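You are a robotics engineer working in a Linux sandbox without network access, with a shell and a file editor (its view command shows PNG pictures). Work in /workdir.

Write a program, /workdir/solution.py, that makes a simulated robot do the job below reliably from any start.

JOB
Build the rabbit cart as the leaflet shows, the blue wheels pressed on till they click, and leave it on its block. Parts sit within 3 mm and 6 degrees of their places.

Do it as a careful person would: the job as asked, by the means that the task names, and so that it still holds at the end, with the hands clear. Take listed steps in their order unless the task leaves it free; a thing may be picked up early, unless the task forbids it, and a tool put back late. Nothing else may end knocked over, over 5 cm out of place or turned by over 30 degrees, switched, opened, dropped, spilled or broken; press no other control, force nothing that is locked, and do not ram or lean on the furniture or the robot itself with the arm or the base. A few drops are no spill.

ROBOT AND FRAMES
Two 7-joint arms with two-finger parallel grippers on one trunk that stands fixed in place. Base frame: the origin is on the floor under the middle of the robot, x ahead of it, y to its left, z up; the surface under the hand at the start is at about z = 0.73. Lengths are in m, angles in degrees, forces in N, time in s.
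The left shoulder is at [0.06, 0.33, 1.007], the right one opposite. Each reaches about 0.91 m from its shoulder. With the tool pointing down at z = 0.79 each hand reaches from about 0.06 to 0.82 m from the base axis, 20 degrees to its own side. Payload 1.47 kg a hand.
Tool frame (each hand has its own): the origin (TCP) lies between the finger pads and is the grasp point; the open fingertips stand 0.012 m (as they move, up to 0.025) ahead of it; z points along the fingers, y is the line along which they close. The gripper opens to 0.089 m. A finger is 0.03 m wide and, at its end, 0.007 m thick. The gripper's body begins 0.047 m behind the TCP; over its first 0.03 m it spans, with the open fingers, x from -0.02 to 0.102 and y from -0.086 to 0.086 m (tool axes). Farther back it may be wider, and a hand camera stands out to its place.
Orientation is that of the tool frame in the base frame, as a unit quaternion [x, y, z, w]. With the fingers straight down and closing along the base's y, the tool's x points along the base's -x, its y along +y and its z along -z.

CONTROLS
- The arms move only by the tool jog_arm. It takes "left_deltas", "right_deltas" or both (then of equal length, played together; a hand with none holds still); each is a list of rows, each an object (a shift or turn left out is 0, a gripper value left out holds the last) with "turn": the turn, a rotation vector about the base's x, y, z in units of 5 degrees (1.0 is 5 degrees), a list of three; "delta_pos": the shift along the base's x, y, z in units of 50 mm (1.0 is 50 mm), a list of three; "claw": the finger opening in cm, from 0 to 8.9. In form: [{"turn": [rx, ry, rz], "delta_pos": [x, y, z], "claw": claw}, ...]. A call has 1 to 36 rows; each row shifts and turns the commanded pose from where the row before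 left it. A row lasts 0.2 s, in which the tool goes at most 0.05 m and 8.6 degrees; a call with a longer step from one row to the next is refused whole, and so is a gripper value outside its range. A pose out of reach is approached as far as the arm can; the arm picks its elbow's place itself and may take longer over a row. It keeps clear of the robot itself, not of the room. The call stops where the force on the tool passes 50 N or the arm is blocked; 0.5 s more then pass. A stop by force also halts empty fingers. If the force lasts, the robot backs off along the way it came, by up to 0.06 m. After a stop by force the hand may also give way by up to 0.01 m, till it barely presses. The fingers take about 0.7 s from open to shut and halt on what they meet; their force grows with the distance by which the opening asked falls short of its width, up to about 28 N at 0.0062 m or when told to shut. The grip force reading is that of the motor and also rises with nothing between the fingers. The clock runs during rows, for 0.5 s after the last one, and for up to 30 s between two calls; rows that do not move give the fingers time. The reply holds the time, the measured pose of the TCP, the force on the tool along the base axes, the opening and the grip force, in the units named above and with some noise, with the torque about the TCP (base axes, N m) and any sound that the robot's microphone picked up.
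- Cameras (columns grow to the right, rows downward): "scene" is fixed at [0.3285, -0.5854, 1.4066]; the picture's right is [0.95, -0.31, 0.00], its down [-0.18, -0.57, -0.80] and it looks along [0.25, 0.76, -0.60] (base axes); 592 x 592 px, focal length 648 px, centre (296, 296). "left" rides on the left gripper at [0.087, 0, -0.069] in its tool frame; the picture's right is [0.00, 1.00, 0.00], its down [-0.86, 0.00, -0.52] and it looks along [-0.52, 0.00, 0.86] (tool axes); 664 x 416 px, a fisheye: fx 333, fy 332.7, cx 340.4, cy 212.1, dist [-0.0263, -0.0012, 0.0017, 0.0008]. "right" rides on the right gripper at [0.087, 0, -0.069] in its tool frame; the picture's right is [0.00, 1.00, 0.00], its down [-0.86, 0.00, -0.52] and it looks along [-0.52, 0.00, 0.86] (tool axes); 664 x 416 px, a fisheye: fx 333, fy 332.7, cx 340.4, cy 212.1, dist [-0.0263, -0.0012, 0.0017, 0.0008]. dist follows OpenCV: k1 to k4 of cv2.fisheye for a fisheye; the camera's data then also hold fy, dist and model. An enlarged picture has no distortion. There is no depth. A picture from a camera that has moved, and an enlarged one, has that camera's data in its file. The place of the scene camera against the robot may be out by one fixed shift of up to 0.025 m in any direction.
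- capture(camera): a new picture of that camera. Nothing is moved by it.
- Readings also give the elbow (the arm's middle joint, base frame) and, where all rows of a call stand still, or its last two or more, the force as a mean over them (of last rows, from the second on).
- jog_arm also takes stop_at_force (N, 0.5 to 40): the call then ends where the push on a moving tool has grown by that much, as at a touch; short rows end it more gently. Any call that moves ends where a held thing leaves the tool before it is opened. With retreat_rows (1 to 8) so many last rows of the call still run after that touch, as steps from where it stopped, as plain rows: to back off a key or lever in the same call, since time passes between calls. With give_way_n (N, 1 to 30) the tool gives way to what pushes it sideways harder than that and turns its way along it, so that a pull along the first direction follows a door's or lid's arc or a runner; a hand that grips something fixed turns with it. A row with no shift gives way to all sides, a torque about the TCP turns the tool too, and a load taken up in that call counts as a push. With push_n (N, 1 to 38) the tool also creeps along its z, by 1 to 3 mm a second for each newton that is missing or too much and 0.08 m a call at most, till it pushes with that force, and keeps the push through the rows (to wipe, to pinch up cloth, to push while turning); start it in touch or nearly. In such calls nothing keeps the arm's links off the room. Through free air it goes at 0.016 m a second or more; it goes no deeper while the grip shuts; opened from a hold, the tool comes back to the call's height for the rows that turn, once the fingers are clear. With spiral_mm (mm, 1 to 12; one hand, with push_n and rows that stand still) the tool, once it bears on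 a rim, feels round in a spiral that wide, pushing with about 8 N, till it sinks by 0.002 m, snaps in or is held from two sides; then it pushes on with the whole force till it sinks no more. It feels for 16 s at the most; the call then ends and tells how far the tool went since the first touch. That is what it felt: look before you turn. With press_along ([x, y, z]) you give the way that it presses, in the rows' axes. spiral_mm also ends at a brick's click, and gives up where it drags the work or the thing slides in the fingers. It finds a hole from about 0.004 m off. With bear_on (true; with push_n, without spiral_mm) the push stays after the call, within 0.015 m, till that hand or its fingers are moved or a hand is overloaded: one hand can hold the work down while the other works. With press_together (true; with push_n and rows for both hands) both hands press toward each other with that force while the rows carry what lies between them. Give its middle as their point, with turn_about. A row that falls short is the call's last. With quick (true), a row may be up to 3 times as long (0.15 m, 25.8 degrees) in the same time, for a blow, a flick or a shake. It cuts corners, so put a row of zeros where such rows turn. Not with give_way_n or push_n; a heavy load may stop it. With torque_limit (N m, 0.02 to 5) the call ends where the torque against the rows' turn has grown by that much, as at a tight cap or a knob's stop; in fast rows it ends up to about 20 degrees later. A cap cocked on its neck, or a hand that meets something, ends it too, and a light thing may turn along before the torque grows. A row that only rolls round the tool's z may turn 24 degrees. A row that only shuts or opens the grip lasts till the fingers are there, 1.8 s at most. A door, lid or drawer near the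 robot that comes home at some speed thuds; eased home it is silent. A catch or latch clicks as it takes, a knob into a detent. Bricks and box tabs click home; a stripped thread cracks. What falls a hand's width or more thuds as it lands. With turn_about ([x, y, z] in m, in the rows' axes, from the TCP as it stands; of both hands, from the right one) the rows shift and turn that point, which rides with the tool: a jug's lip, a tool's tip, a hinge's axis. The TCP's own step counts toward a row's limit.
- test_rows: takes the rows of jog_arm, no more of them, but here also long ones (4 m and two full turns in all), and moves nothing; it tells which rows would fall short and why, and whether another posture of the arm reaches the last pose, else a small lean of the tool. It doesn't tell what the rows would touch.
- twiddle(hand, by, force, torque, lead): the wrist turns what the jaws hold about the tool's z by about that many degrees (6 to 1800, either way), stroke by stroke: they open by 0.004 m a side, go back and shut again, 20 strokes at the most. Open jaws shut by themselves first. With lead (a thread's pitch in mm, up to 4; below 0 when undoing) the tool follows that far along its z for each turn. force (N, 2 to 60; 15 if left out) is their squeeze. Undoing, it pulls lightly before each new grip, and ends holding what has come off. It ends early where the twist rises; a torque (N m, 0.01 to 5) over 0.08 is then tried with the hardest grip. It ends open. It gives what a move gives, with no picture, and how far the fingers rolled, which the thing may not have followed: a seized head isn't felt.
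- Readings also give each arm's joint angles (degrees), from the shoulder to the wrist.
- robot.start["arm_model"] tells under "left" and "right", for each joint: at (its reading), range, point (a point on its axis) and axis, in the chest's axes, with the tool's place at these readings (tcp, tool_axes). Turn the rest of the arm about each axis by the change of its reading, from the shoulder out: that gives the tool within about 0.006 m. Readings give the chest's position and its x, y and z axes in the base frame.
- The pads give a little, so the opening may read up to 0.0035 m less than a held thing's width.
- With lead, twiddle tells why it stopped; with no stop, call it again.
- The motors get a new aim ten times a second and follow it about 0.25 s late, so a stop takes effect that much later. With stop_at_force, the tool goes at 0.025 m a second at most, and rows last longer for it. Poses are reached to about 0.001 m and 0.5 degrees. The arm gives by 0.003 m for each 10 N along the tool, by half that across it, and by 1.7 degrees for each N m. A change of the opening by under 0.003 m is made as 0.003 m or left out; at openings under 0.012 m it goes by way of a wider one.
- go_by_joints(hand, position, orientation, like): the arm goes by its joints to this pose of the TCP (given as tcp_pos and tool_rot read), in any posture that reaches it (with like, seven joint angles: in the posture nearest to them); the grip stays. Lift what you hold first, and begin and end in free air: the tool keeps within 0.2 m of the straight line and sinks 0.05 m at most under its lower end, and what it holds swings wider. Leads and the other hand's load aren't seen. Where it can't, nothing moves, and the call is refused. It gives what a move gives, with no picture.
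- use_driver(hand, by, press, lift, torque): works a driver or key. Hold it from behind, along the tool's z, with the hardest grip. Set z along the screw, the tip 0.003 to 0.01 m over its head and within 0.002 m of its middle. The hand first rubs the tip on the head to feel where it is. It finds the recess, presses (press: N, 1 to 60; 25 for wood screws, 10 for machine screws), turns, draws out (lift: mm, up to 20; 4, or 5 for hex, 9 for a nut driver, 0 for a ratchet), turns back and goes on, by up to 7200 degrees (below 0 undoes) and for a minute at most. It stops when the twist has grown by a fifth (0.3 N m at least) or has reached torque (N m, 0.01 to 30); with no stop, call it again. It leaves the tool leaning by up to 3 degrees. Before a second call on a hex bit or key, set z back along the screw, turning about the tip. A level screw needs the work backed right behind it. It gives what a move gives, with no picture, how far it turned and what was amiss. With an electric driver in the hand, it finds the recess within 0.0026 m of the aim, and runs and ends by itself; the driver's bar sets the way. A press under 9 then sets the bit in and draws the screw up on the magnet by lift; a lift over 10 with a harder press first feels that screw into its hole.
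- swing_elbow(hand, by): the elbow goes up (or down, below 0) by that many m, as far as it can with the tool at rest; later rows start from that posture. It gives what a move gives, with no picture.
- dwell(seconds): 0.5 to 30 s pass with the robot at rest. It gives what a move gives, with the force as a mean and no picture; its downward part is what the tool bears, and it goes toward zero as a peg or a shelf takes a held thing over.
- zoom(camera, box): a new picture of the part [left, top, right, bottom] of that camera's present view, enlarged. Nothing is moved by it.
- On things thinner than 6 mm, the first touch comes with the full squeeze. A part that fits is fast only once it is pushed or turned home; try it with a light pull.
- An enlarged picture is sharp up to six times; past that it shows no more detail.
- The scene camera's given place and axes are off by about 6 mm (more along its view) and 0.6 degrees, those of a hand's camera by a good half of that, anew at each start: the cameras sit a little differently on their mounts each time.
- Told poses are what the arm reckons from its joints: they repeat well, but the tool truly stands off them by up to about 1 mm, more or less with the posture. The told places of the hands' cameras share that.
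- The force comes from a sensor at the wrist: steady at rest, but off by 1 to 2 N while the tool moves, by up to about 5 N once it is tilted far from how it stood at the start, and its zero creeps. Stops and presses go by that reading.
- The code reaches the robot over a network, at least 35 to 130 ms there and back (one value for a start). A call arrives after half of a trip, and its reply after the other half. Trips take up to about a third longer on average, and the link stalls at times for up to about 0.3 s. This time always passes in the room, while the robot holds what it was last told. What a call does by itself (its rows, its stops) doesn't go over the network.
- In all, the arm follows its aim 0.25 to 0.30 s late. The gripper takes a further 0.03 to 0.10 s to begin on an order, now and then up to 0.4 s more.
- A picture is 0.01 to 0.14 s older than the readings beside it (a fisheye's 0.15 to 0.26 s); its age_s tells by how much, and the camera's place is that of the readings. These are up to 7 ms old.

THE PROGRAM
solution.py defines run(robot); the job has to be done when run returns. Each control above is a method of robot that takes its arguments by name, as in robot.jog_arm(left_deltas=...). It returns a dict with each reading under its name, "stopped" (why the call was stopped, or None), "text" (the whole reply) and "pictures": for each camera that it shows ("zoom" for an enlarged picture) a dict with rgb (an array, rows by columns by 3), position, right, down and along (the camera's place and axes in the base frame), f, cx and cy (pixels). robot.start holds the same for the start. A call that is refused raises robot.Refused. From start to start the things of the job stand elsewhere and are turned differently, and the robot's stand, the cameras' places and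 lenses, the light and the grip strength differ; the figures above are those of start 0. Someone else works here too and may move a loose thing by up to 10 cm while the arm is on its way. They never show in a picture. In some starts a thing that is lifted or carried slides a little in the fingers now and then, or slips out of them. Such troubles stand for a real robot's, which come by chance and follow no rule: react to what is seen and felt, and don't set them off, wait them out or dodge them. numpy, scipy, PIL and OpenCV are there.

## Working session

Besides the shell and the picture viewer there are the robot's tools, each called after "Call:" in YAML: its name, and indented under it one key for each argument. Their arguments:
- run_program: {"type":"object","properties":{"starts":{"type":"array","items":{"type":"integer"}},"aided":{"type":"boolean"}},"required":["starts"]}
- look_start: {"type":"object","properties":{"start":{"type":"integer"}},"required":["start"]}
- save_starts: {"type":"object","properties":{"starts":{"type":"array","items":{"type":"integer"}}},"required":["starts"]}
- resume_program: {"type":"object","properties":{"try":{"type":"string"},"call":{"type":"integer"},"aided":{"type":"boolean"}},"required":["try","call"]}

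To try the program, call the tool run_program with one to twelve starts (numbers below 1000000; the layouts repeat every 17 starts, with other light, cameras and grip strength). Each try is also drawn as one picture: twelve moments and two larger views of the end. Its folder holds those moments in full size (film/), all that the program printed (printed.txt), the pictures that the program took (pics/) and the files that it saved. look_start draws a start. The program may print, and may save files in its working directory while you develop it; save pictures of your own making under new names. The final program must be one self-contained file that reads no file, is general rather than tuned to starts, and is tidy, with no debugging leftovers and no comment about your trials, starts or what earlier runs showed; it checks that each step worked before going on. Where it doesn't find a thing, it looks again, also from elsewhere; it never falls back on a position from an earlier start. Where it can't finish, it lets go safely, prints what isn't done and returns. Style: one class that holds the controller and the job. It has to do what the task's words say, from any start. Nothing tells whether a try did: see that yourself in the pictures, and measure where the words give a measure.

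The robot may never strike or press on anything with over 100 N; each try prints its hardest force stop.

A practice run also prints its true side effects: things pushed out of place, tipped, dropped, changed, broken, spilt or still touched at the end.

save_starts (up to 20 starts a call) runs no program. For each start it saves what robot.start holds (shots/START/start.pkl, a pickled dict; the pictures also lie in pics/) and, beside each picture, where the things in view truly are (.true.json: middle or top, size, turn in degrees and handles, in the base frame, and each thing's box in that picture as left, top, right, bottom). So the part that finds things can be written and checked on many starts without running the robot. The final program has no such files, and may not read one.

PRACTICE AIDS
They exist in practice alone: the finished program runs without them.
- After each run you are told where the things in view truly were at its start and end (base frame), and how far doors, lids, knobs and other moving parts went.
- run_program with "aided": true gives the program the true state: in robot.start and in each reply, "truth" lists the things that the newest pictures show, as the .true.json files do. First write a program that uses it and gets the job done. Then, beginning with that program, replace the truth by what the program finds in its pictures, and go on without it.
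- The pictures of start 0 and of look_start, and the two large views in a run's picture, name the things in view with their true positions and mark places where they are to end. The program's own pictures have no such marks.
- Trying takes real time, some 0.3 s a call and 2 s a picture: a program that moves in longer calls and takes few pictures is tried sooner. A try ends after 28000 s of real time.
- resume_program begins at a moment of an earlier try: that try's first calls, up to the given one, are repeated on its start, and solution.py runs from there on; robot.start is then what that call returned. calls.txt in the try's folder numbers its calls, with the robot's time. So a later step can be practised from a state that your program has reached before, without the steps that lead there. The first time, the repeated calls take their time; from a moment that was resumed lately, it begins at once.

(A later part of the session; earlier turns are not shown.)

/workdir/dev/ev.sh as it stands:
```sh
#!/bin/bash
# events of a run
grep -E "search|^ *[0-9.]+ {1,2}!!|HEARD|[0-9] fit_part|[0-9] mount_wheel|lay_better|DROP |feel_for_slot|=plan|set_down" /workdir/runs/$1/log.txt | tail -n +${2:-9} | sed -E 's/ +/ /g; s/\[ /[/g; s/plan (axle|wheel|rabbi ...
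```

```bash
cd /workdir && for s in 11 19 7; do echo == $s; dev/ev.sh 033_start$s | awk '/DROP (wheel|rabbit|carrot)/{f=1} f' | grep -vE "fit_part the|mount_wheel the r|slipped" | cut -c1-135 | head -36; done; awk '/DROP rabbit/{f=1} /fit_part the first/{f=0} f' runs/033_start11/log.txt | grep -E "watch_entry|feel_for|=claw right (0|34)" | cut -c1-140
```

```text
== 11
 236.8 DROP wheel 1 11
 266.0 search wheel wheel [-106.3 -54.1 29.2] z[0.4 54.4 -17.9] x
 266.0 =plan wheel (51, 1, 290) cost 2.5 pad [9.5 0. 17.7] tool [-104.8 -140.9 39. ] (h90 l19,-0) -> (h90 l20,-0)
 266.0 =plan wheel (51, 1, 310) cost 1.1 pad [9.5 0. 17.7] tool [-106.4 -69.4 42.1] (h90 l22,-0) -> (h90 l40,-0)
 359.5 HEARD snap
 372.1 mount_wheel the front blue wheel
 372.1 =plan wheel (51, 1, 290) cost 2.5 pad [9.5 0. 17.7] tool [-104.8 -140.9 39. ] (h90 l19,-0) -> (h90 l20,-0)
 454.6 HEARD snap
 467.2 mount_wheel the front blue wheel
 497.4 =plan rabbit (5, -1, 200) cost 0.0 pad [-17.7 0. 57.5] tool [-107.9 -194.8 59.9] (h-0 l0,-20) -> (h-0 l0,-20)
 516.6 DROP rabbit 9 15
 552.6 search wheel None
 552.6 search rabbit rabbit [-23.3 -66. 0.6] z[2.4 15.5 55.1] x[56.6 -8.7 0. ]
 602.8 search wheel wheel [7.7 -29.3 24.5] z[-48.5 -27.7 12.8] x
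 602.8 mount_wheel the front blue wheel
 602.8 =plan wheel None
 602.8 lay_better wheel right
 602.8 =plan wheel None
 602.8 !! mount_wheel the wheel lies where it cannot be gripped
 644.7 search wheel None
 687.8 search wheel wheel [0.2 -44.1 30.3] z[-0.4 -57.3 -0.4] x
 687.8 mount_wheel the front blue wheel
 687.8 =plan wheel None
 687.8 lay_better wheel right
 687.8 =plan wheel None
 687.8 !! mount_wheel the wheel lies where it cannot be gripped
 737.2 =plan rabbit (23, 1, 200) cost 14.9 pad [-37.9 -5.6 98.3] tool [-29.5 -33.8 100.9] (h84 l3,-9) -> (h91 l20,-9)
 772.9 =plan carrot (18, 1, 200) cost 0.8 pad [-17. 0. 56.] tool [58.5 -242.5 58.2] (h60 l17,-10) -> (h60 l17,-10)
 772.9 =plan carrot (18, 1, 200) cost 0.8 pad [-17. 0. 56.] tool [-16.4 -242.5 57.8] (h60 l17,-10) -> (h60 l17,-10)
 809.9 =plan carrot (18, 1, 220) cost 1.1 pad [-30.3 0. 48.4] tool [-18.8 -246.6 55.8] (h60 l34,-20) -> (h70 l38,-14)
 825.0 DROP carrot 9 14
 858.1 search carrot carrot [67.1 -60.5 -0.3] z[0.3 0.4 57.3] x
 867.0 =plan carrot (18, 1, 200) cost 1.5 pad [-9. 0. 59.] tool [61.5 -70.2 58.4] (h60 l17,-10) -> (h70 l19,-7)
== 19
 341.1 DROP wheel 1 8
 369.8 search wheel wheel [-104.7 -149.6 11.7] z[0.1 -13.3 55.7] x
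 369.8 mount_wheel the front blue wheel
 369.8 =plan wheel None
 369.8 lay_better wheel right
 369.8 =plan wheel (51, 1, 260) cost 4.8 pad [-9.5 0. 17.7] tool [-107.4 -137.4 27.4] (h-82 l-66,-12) -> (h89 l-10,-10)
 407.2 set_down [20. -140. 26.](h0 l90,0)
 433.1 =plan wheel (51, 1, 310) cost 1.0 pad [9.5 0. 17.7] tool [21.2 -158.5 33.4] (h90 l40,-0) -> (h90 l40,0)
 506.5 HEARD snap
 522.9 =plan rabbit (5, -1, 200) cost 0.1 pad [-17.7 0. 57.5] tool [-107.9 -194.8 59.9] (h-0 l0,-20) -> (h-0 l0,-20)
 543.7 DROP rabbit 6 15
 578.8 search rabbit rabbit [-66. -127.5 2.9] z[4.7 56.6 7.5] x[56.8 -3.8 -6.7]
 590.4 =plan rabbit None
 590.4 lay_better rabbit right
 590.4 =plan rabbit (23, 1, 300) cost 7.8 pad [-81.5 -5.6 -21.4] tool [-64.2 -49.9 36.3] (h93 l38,8) -> (h-82 l-37,-11)
 609.5 set_down [20.9 -94. 3.4](h173 l-98,0)
 643.4 =plan rabbit (23, -1, 120) cost 20.5 pad [60. 5.6 63.2] tool [27.5 -176.9 34.6] (h100 l26,2) -> (h-85 l60,-6)
 681.7 =plan rabbit None
 681.7 lay_better rabbit right
 681.7 =plan rabbit (23, -1, 90) cost 9.5 pad [95.2 5.6 21.6] tool [31. -185.9 28.9] (h107 l-2,-4) -> (h99 l-2,-4)
 711.2 set_down [20.9 -93.6 3.8](h176 l-92,0)
 740.2 =plan rabbit None
 740.2 lay_better rabbit right
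 740.2 =plan rabbit (23, -1, 90) cost 9.6 pad [95.2 5.6 21.6] tool [28.3 -184.1 32. ] (h105 l0,-4) -> (h99 l-0,-4)
 770.3 set_down [20.9 -93.6 4.8](h176 l-90,0)
 788.7 =plan rabbit None
 788.7 lay_better rabbit right
 788.7 =plan rabbit None
 808.3 =plan carrot (18, 1, 210) cost 0.7 pad [-24. 0. 52.8] tool [57.3 -244.6 57.6] (h60 l26,-15) -> (h50 l23,-19)
 808.3 =plan carrot (18, 1, 210) cost 0.8 pad [-24. 0. 52.8] tool [-17.7 -244.7 57.5] (h60 l27,-15) -> (h50 l23,-19)
 844.7 =plan carrot (18, 1, 220) cost 1.1 pad [-30.3 0. 48.4] tool [-18.9 -246.7 56.3] (h60 l35,-20) -> (h70 l38,-14)
 860.0 DROP carrot 10 14
 892.7 search carrot carrot [57.9 -111.9 9.1] z[-28.1 50. 0.8] x
 901.8 =plan carrot None
 901.8 lay_better carrot right
 901.8 =plan carrot None
== 7
 237.5 DROP wheel 5 11
 268.2 search wheel wheel [59.7 -55.5 26.4] z[-19.6 50.2 -19.6] x
 268.2 =plan wheel None
 268.2 lay_better wheel right
 268.2 =plan wheel (51, 1, 270) cost 0.0 pad [-2. 0. 12.2] tool [-104.7 -123.8 37.7] (h90 l-1,0) -> (h90 l-0,-0)
 304.0 set_down [0. -140. 26.](h0 l90,0)
 318.7 =plan wheel None
 318.7 lay_better wheel right
 318.7 =plan wheel (51, 1, 270) cost 0.0 pad [-2. 0. 12.2] tool [-2.9 -137.9 38.2] (h90 l0,-0) -> (h90 l-0,-0)
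 346.6 set_down [0. -140. 26.](h0 l90,0)
 360.5 =plan wheel None
 360.5 lay_better wheel right
 360.5 =plan wheel (51, 1, 270) cost 0.0 pad [-2. 0. 12.2] tool [-0.5 -137.4 38.1] (h90 l0,-0) -> (h90 l-0,-0)
 385.1 set_down [0. -140. 26.](h0 l90,0)
 399.2 !! mount_wheel the wheel lies where it cannot be gripped
 414.1 =plan wheel None
 414.1 lay_better wheel right
 414.1 =plan wheel (51, 1, 270) cost 0.0 pad [-2. 0. 12.2] tool [-0.7 -138.1 38.2] (h90 l0,0) -> (h90 l-0,-0)
 440.4 set_down [0. -140. 26.](h0 l90,0)
 454.1 =plan wheel None
 454.1 lay_better wheel right
 454.1 =plan wheel (51, 1, 270) cost 0.0 pad [-2. 0. 12.2] tool [-1.1 -138. 38.2] (h90 l-0,0) -> (h90 l-0,-0)
 480.5 set_down [0. -140. 26.](h0 l90,0)
 494.4 =plan wheel None
 494.4 lay_better wheel right
 494.4 =plan wheel (51, 1, 270) cost 0.0 pad [-2. 0. 12.2] tool [-13.9 -138.2 38.3] (h90 l-0,-0) -> (h90 l-0,-0)
 519.2 set_down [0. -140. 26.](h0 l90,0)
 532.9 !! mount_wheel the wheel lies where it cannot be gripped
 547.9 =plan wheel None
 547.9 lay_better wheel right
 547.9 =plan wheel (51, 1, 270) cost 0.0 pad [-2. 0. 12.2] tool [-2. -137.8 38.2] (h90 l0,0) -> (h90 l-0,-0)
 573.9 set_down [0. -140. 26.](h0 l90,0)
 587.7 =plan wheel None
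 587.7 lay_better wheel right
 587.7 =plan wheel (51, 1, 270) cost 0.0 pad [-2. 0. 12.2] tool [0.6 -137.6 38.3] (h90 l-0,-0) -> (h90 l-0,-0)
 613.5 set_down [0. -140. 26.](h0 l90,0)
 739.0   =claw right 34 34.099999999999994 0.0s
 749.9   =claw right 0 23.5 0.0s
 755.4   =watch_entry {'gap': 66.57, 'miss': 0.29, 'angle': 1.5} grip [-37.   -5.4  98.4] [ 19.1   9.2 -53.2] body [46.3  0.4 -0.1] z[-0.  -
 760.4    =watch_entry {'gap': 23.69, 'miss': 0.18, 'angle': 0.16} grip [-36.8  -5.5  98. ] [ 19.    9.2 -53.2] body [46.2  0.4 -0.1] z[ 0. 
 764.9   =watch_entry {'gap': -0.06, 'miss': 0.27, 'angle': 0.28} grip [-36.7  -5.5  98.5] [ 18.9   9.2 -53.3] body [46.6  0.4 -0. ] z[ 0.  
```

```bash
cd /workdir; ls; wc -l src/*.py dev/*.py; cat mk.sh
```

```text
dev
mk.sh
pics
runs
shots
show_truth.py
solution.py
src
start0
   239 src/1_geometry.py
   330 src/2_vision.py
   135 src/3_plans.py
   776 src/4_job.py
    13 dev/a1.py
    18 dev/a2.py
    22 dev/a3.py
    21 dev/a4.py
   105 dev/base.py
    22 dev/cr.py
    22 dev/dims.py
    39 dev/drop.py
    25 dev/e1.py
    25 dev/e10.py
    36 dev/e11.py
    15 dev/e12.py
    18 dev/e13.py
    22 dev/e14.py
    42 dev/e2.py
    20 dev/e3.py
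    38 dev/e4.py
    22 dev/e5.py
    12 dev/e6.py
    19 dev/e7.py
    25 dev/e8.py
    27 dev/e9.py
    10 dev/ed.py
   113 dev/geo.py
    27 dev/ik.py
    15 dev/ik2.py
    10 dev/mosaic.py
    25 dev/off.py
    22 dev/r1.py
    20 dev/r2.py
    20 dev/st.py
    16 dev/sv.py
     9 dev/t1.py
    14 dev/t2.py
    10 dev/t3.py
    13 dev/t4.py
    30 dev/t5.py
     8 dev/t6.py
    28 dev/t7.py
    10 dev/t8.py
    43 dev/vt.py
    10 dev/wh.py
   106 dev/wrap.py
     8 dev/x1.py
  2655 total
#!/bin/bash
# mk.sh          -> final solution.py ; mk.sh dev [extra.py] -> with logging wrapper
cd /workdir
cat src/*.py > solution.py
if [ "$1" = dev ]; then cat dev/wrap.py $2 >> solution.py; fi
python -c "import solution" && rm -f log.txt
```

```bash
cd /workdir; cat src/1_geometry.py
```

```text
"""Builds the rabbit cart: two axles, two blue wheels, the rabbit and two carrots.

All poses are 4 x 4 matrices in the board's frame (origin in the middle of the mat, z up).
Things are modelled as coloured convex pieces. A hand's camera is located by the mat's grid, and
a thing by fitting its outline to the colour edges in the pictures.
"""
from collections import Counter
from contextlib import suppress
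from functools import lru_cache
from types import SimpleNamespace as Record

import cv2
import numpy as np
from scipy.linalg import block_diag
from scipy.ndimage import gaussian_filter, map_coordinates
from scipy.spatial import ConvexHull
from scipy.spatial.transform import Rotation

MM = 0.001
X, Y, Z = np.eye(3)
HANDS = ("left", "right")


# ---------------------------------------------------------------- poses

def turn(axis, degrees):
    return Rotation.from_rotvec(np.radians(degrees) * np.asarray(axis, float)).as_matrix()


def frame(rotation=np.eye(3), origin=(0, 0, 0)):
    pose = np.eye(4)
    pose[:3, :3], pose[:3, 3] = rotation, origin
    return pose


def shifted(pose, by):
    return frame(pose[:3, :3], pose[:3, 3] + by)


def turned(pose, rotation, about):
    return frame(rotation @ pose[:3, :3], about + rotation @ (pose[:3, 3] - about))


def inverse(pose):
    return frame(pose[:3, :3].T, -pose[:3, :3].T @ pose[:3, 3])


def mapped(pose, points):
    return np.asarray(points) @ pose[:3, :3].T + pose[:3, 3]


def unit(vectors):
    return vectors / (np.linalg.norm(vectors, axis=-1, keepdims=True) + 1e-12)


def turn_between(start, end):
    """The rotation vector, in degrees, that takes one pose's axes to the other's."""
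    return np.degrees(Rotation.from_matrix(end[:3, :3] @ start[:3, :3].T).as_rotvec())


def angle_between(a, b):
    return np.degrees(np.arctan2(np.linalg.norm(np.cross(a, b)), np.dot(a, b)))


def swing(a, b):
    """The smallest rotation that takes direction a to direction b."""
    return turn(unit(np.cross(a, b)), angle_between(a, b))


def tool_axes(heading, lean):
    """Fingers down with the camera toward `heading`, then leaning so that the camera comes on top."""
    return turn(Z, heading) @ turn(X, 180) @ turn(Y, lean)


# ---------------------------------------------------------------- shapes (sizes in mm)

def piece(colour, corners):
    corners = np.array(corners, float) * MM
    hull = ConvexHull(corners)
    centre = (corners.min(0) + corners.max(0)) / 2
    return Record(colour=colour, corners=corners[hull.vertices], centre=centre,
                  radius=np.linalg.norm(corners - centre, axis=1).max(),
                  planes=np.unique(hull.equations.round(7), axis=0),
                  triangles=corners[hull.simplices], normals=hull.equations[:, :3])


def box(colour, xs, ys, zs):
    return piece(colour, [(x, y, z) for x in xs for y in ys for z in zs])


def oval(u, v, long, short=None, lean=0):
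    t = np.linspace(0, 2 * np.pi, 32, endpoint=False)
    rim = np.c_[long * np.cos(t), (short or long) * np.sin(t)]
    return rim @ turn(Z, lean)[:2, :2].T + (u, v)


def lathe(colour, profile, x=0, y=0):
    """A round piece along z, from (z, radius) pairs."""
    return piece(colour, [(u, v, z) for z, radius in profile for u, v in oval(x, y, radius)])


def plate(colour, outline, ys):
    """An (x, z) outline drawn out along y."""
    return piece(colour, [(x, y, z) for x, z in outline for y in ys])


def depth_inside(part, points):
    """How far each point lies inside a piece; below 0 outside it."""
    return -(points @ part.planes[:, :3].T + part.planes[:, 3]).max(-1)


def shape(pieces, spacing=2.5):
    """A thing's pieces, with points spread evenly over its outer skin."""
    random = np.random.default_rng(0)
    points, normals, colours = [], [], []
    for part in pieces:
        a, b, c = part.triangles.transpose(1, 0, 2)
        ends = np.cumsum(np.linalg.norm(np.cross(b - a, c - a), axis=1) / 2 / (spacing * MM) ** 2)
        index = np.searchsorted(ends, np.arange(0.5, ends[-1]))
        skin = np.einsum("nk,nkd->nd", random.dirichlet([1, 1, 1], len(index)), part.triangles[index])
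        bare = np.ones(len(index), bool)
        for other in pieces:
            bare &= depth_inside(other, skin + 0.06 * MM * part.normals[index]) < 0
        points.append(skin[bare])
        normals.append(part.normals[index][bare])
        colours += [part.colour] * bare.sum()
    hull = piece("grey", np.vstack([part.corners for part in pieces]) / MM)
    return Record(pieces=pieces, skin=np.vstack(points), normals=np.vstack(normals),
                  colours=np.array(colours), hull=hull, corners=hull.corners, centre=hull.centre)


def wheel_pieces(colour):
    """A wheel about z, its cap toward -z."""
    return [lathe(colour, [(-6, 25.3), (-5.3, 26), (5.3, 26), (6, 25.3)]),
            lathe("grey", [(-6.1, 7), (-5, 7)])]


def rabbit_pieces():
    """The rabbit in the x-z plane, its nose toward -x and the foot of its tab at the origin."""
    outlines = [[(-8.4, 0), (8.4, 0), (11.1, 3.3), (11.1, 22), (-11.1, 22), (-11.1, 3.3)],
                np.vstack([oval(-21.1, 24.2, 4.3), oval(12, 24.2, 4.3)]),
                np.maximum(oval(4.3, 38.4, 22.3, 19.5), (-50, 20)), oval(26.8, 31.2, 6.2),
                oval(-16.6, 56.2, 14.7, 11.3, 10), oval(-14, 77, 15.9, 5, 93.5), oval(-4.4, 75.5, 17.3, 5.7, 68)]
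    layers = [("grey", (-2.5, -2.4)), ("card", (-2.4, 2.4)), ("grey", (2.4, 2.5))]
    return ([plate(colour, outline, ys) for outline in outlines for colour, ys in layers]
            + [plate("red", oval(-4.1, 77.4, 10.4, 2.2, 68), (side * 2.4, side * 2.6)) for side in (-1, 1)])


def body_pieces():
    """The body above the middle of its block, its slot toward -x; z counts from the mat."""
    wall = [(side * x, z) for side in (-1, 1) for x, z in [(62.2, 19.8), (72, 45.3), (72, 77)]]
    pieces = [plate("card", [(x, min(max(z, 34), 69.9)) for x, z in wall], (-33, 33)),
              box("green", (-67, 67), (-32.4, 32.4), (69, 70.05)),
              box("dark", (-41.1, -18.9), (-2.6, 2.6), (69, 70.1))]
    for side in (-1, 1):
        pieces += [plate("card", wall, (side * 32.4, side * 37.35)),
                   box("card", (side * 67, side * 72), (-33, 33), (60, 77)),
                   box("yellow", (-66, 66), (side * 37, side * 37.55), (65.1, 70.7)),
                   lathe("dark", [(69, 8.25), (70.1, 8.25)], 38, side * 15)]
        pieces += [plate("dark", oval(x, 31, 4.2), (side * 37, side * 37.4)) for x in (-45, 45)]
    return pieces


def finger_reach(width):
    """How far the fingertips stand ahead of the TCP at an opening, both in mm."""
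    return np.sqrt(55 ** 2 - (width / 2 - 9) ** 2) - 30.3


def finger_pieces(width):
    """The fingers as they look at an opening: pads, plates and backings, in the tool's frame."""
    def rounded(half_width, front, radius, length):
        corner = [(half_width - radius, 0), (half_width - 0.3 * radius, 0.3 * radius),
                  (half_width, radius), (half_width, length)]
        return [(side * x, front - back) for side in (-1, 1) for x, back in corner]

    tip = finger_reach(width)
    layers = [(rounded(14.2, tip - 1, 3, 37), 0, 1.8), (rounded(16.6, tip, 4, 41), 1.8, 6.9),
              (rounded(9, tip - 12.1, 0, 33), 6, 13.7)]
    return [plate("dark", outline, (side * (width / 2 + inner), side * (width / 2 + outer)))
            for side in (-1, 1) for outline, inner, outer in layers]


@lru_cache(maxsize=None)
def hand_pieces(width):
    """The room that the gripper takes up, in the tool's frame: four pieces of fingers, then the rest."""
    tip, half = finger_reach(width), width / 2
    finger = [(15.2, tip + 0.4), (16.6, tip - 4), (16.6, tip - 41)]
    links = [(half + 2, tip - 38), (half + 16, tip - 38), (half + 50, tip - 62), (half + 46, tip - 82), (10, -70)]
    return ([plate("grey", [(end * x, z) for end in (-1, 1) for x, z in finger], (side * half, side * (half + 7)))
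             for side in (-1, 1)]
            + [box("grey", (-9, 9), (side * half, side * (half + 13.7)), (tip - 12, tip - 45)) for side in (-1, 1)]
            + [piece("grey", [(x, side * y, z) for x in (-14, 14) for y, z in links]) for side in (-1, 1)]
            + [plate("grey", [(-19, -46), (27, -46), (-38, -150), (38, -150)], (-53, 53)),
               box("grey", (-57, -25), (-22, 22), (-118, -81)),
               plate("grey", [(70, -76), (97, -59), (113, -86), (86, -102)], (-15, 15)),
               plate("grey", [(30, -130), (30, -116), (88, -98), (80, -86)], (-7, 7)),
               lathe("grey", [(-150, 53), (-180, 53), (-240, 115), (-290, 115)])])


WHEEL_HOLDER = shape([box("grey", (-21, 21), (-12, 12), (0, 8))])
SHAPES = {
    "board": shape([box("mat", (-160, 160), (-280, 280), (-0.5, 0)),
                    box("card", (-160, 160), (-280, 280), (-20, -0.5))], 50),
    "leaflet": shape([plate("print", [(180, -20), (185, -20), (370, 260), (375, 260)], (-320, 320))], 12),
    "body": shape(body_pieces()),
    "axle": shape(wheel_pieces("red") + [lathe("bright", [(5, 3.95), (91.6, 3.95), (94.2, 2.3)])]),
    "wheel": shape(wheel_pieces("blue") + [lathe("dark", [(5, 4.1), (6.05, 4.1)])]),
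    "rabbit": shape(rabbit_pieces()),
    "carrot": shape([lathe("orange", [(0, 1), (8, 7.5), (46.4, 9.15), (52.2, 6.9)]),
                     lathe("green", [(52.2, 2.5), (70.2, 6.5), (74.1, 4)])]),
    "body holder": shape([box("card", (-28, 28), (-32, 32), (20, 34)), box("card", (-28, 28), (-37, 37), (0, 20))]),
    "axle holder": shape(WHEEL_HOLDER.pieces + [box("grey", (-10, 10), (-70, -63), (0, 29))]),
    "wheel holder": WHEEL_HOLDER,
    "rabbit holder": shape([box("grey", (-11, 11), (-9, 9), (0, 14))]),
    "carrot holder": shape([box("grey", (-14.5, 14.5), (-14.5, 14.5), (0, 20))]),
}
MARKS = {"body": "green", "axle": "red", "wheel": "blue", "carrot": "orange", "rabbit": "grey"}


def thing(kind, pose):
    return Record(kind=kind, pieces=SHAPES[kind].pieces, pose=pose)


def middle(item):
    return mapped(item.pose, SHAPES[item.kind].centre)


def ground(points):
    """The height of the mat, or of the table beside it, under points."""
    return np.where((abs(points[..., :2]) < (0.163, 0.283)).all(-1), 0, -0.02)


def touches(pieces, pose, points, margin):
    """Whether any of the points comes within `margin` of the pieces at a pose."""
    def close(corners, points):
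        return points[((points > corners.min(0) - margin) & (points < corners.max(0) + margin)).all(1)]

    local = mapped(inverse(pose), close(mapped(pose, np.vstack([part.corners for part in pieces])), points))
    return any((depth_inside(part, close(part.corners, local)) > -margin).any() for part in pieces)
```

```bash
cd /workdir; cat src/3_plans.py
```

```text
# ---------------------------------------------------------------- grips, places and paths

ROUND = ("axle", "wheel", "carrot")
WAY_IN = {"axle": Z, "wheel": Z, "rabbit": -Z, "carrot": -Z}
TIP = {"axle": 94 * MM * Z, "wheel": 6 * MM * Z, "rabbit": 0 * Z, "carrot": 5 * MM * Z}

# Where a thing can be gripped: point (mm), closing direction, width and opening (mm), dislike.
GRIPS = {"axle": [((0, 0, 0), Y, 51, 64, 0)],
         "wheel": [((0, 0, 0), Y, 51, 64, 0)],
         "carrot": [((0, 0, 44), Y, 18, 32, 0)],
         "rabbit": [((0, 0, 46), Y, 5, 24, 0), ((-7.5, 0, 83), turn(Y, -9) @ X, 23, 34, 6)]}

# Where on the pads it may lie: across and behind the fingertip (mm), dislike.
PAD_POINTS = [(side * x, back, dislike) for side in (-1, 1)
              for x, back, dislike in [(2, 10, 0), (6, 7, 0.5), (9.5, 4.5, 1), (1, 4, 1.2), (12, 3, 3), (1, 2.5, 3.5)]]

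# How each kind is fitted: by which hand, and with which heading and lean of it if there is a choice.
# Gaps are mm before the place: a part begins to enter at `entry`, is looked at again at each of `stages`, and may
# fall short of one by `slack`. `play` is how well its tip must be lined up along x, y and z, and `sag` how far it
# can slide down in the fingers and still be held (all in mm).
FITTING = {
    "axle": Record(hand="left", style=(-90, 40), entry=86.5, stages=(104, 92, 80, 22, 3), slack=3,
                   play=(0.7, 2, 0.7), sag=10),
    "wheel": Record(hand="right", style=(90, 40), entry=10, stages=(28, 15, 1), slack=2.5,
                    play=(0.6, 2, 0.6), sag=5),
    "rabbit": Record(hand="right", style=(0, 20), entry=20, stages=(52, 24, 0), slack=2,
                     play=(0.5, 0.3, 2), sag=38),
    "carrot": Record(hand="right", style=(60, 30), entry=24, stages=(40, 28, 2), slack=6,
                     play=(0.8, 0.8, 2), sag=10),
    "body": Record(),
}

# The leaflet's places in the body's frame, in the order of its steps.
PLACES = [Record(name=name, kind=kind, pose=frame(rotation, np.array(origin) * MM), **vars(FITTING[kind]))
          for name, kind, rotation, origin in [
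              ("the rear axle", "axle", turn(X, 90), (45, 45, 31)),
              ("the front axle", "axle", turn(X, 90), (-45, 45, 31)),
              ("the rear blue wheel", "wheel", turn(X, -90), (45, -45, 30.4)),
              ("the front blue wheel", "wheel", turn(X, -90), (-45, -45, 30.4)),
              ("the cart in the middle of its block", "body", np.eye(3), (0, 0, 0)),
              ("the rabbit", "rabbit", np.eye(3), (-30, 0, 50)),
              ("the first carrot", "carrot", np.eye(3), (38, 15, 46)),
              ("the second carrot", "carrot", np.eye(3), (38, -15, 46))]]
FRONT_WHEEL = PLACES[3]
WHEEL_TRACK = 90 * MM


@lru_cache(maxsize=None)
def grasps(kind):
    """Tool poses in a thing's frame; each comes with width, opening, dislike and a key for its direction."""
    found = []
    for point, across, width, opening, dislike in GRIPS[kind]:
        for side in (1,) if kind in ROUND else (1, -1):
            ahead = unit(Z - across[2] * across)
            axes = np.column_stack([np.cross(side * across, ahead), side * across, ahead])
            for angle in range(0, 360, 10):
                rotation = axes @ turn(Y, angle)
                for x, back, awkward in PAD_POINTS:
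                    origin = (point - rotation @ (x, 0, finger_reach(width) - back)) * MM
                    found.append(Record(pose=frame(rotation, origin), width=width, opening=opening,
                                        dislike=dislike + awkward, key=(width, side, angle)))
    return found


def rolls(kind, pose):
    """The poses that a thing's symmetry makes alike, one of them with a level y axis."""
    if kind not in ROUND:
        return pose[None]
    axis = pose[:3, 2]
    level = unit(np.cross(axis, Z if abs(axis[2]) < 0.9 else X))
    base = frame(np.column_stack([np.cross(level, axis), level, axis]), pose[:3, 3])
    return np.array([base @ frame(turn(Z, angle)) for angle in range(0, 360, 10)])


def before(pose, place, gap):
    """The pose that lies `gap` mm before another on the way into a place."""
    return shifted(pose, -gap * MM * pose[:3, :3] @ WAY_IN[place.kind])


def offset_from(part, pose):
    """A part against a pose: the gap along its way in, the miss of its tip across that, and the angle."""
    way, tip = pose[:3, :3] @ WAY_IN[part.kind], TIP[part.kind]
    miss = mapped(pose, tip) - mapped(part.pose, tip)
    angle = (angle_between(part.pose[:3, 2], pose[:3, 2]) if part.kind in ROUND
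             else np.linalg.norm(turn_between(part.pose, pose)))
    return Record(gap=miss @ way / MM, miss=np.linalg.norm(miss - (miss @ way) * way) / MM, angle=angle)


def resting(kind, rotation, spot):
    model = SHAPES[kind]
    return frame(rotation, np.r_[spot[:2] - (rotation @ model.centre)[:2], -(model.corners @ rotation[2]).min()])


def holder_of(part):
    """The stand under a part that is found upright."""
    along = part.pose[:3, 2] if part.kind in ("axle", "wheel") else -part.pose[:3, 1]
    rotation = np.eye(3) if part.kind == "carrot" else turn(Z, np.degrees(np.arctan2(along[0], -along[1])))
    upright = abs(part.pose[2, 2]) < 0.15 if part.kind in ("axle", "wheel") else part.pose[2, 2] > 0.95
    return [thing(part.kind + " holder", frame(rotation, part.pose[:3, 3] * (1, 1, 0)))] if upright else []


def skin_of(things):
    return np.vstack([mapped(item.pose, SHAPES[item.kind].skin) for item in things])


def hand_fits(pose, width, points, margin):
    """Whether the hand keeps clear of points and ground: the fingers by `margin`, the rest by 3 mm more."""
    pieces = hand_pieces(round(width))
    for group, room in ((pieces[:4], margin), (pieces[4:], margin + 3 * MM)):
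        corners = mapped(pose, np.vstack([part.corners for part in group]))
        if (corners[:, 2] - ground(corners)).min() < room or touches(group, pose, points, room):
            return False
    return True


def heading_of(pose, bearing):
    """A tool's lean from straight down as a rotation vector, and its heading within half a turn of `bearing`."""
    lean = Rotation.from_matrix(swing(-Z, pose[:3, 2]))
    x = lean.inv().apply(pose[:3, 0])
    return lean.as_rotvec(), (np.degrees(np.arctan2(x[1], x[0])) - bearing + 180) % 360 - 180 + bearing


def between(start, end, bearing, step, degrees):
    """Evenly spaced tool poses after `start` up to `end`; the wrist turns the way that avoids its stop."""
    (lean, heading), (last_lean, last_heading) = heading_of(start, bearing), heading_of(end, bearing)
    if np.linalg.norm(turn_between(start, end)) < 10:
        last_heading = heading + (last_heading - heading + 180) % 360 - 180
    sweep = abs(last_heading - heading) + np.degrees(np.linalg.norm(last_lean - lean))
    way = end[:3, 3] - start[:3, 3]
    count = int(max(np.linalg.norm(way) / step, sweep / degrees)) + 1
    return [frame(Rotation.from_rotvec(lean + share * (last_lean - lean)).as_matrix()
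                  @ tool_axes(heading + share * (last_heading - heading), 0), start[:3, 3] + share * way)
            for share in np.arange(1, count + 1) / count]
```

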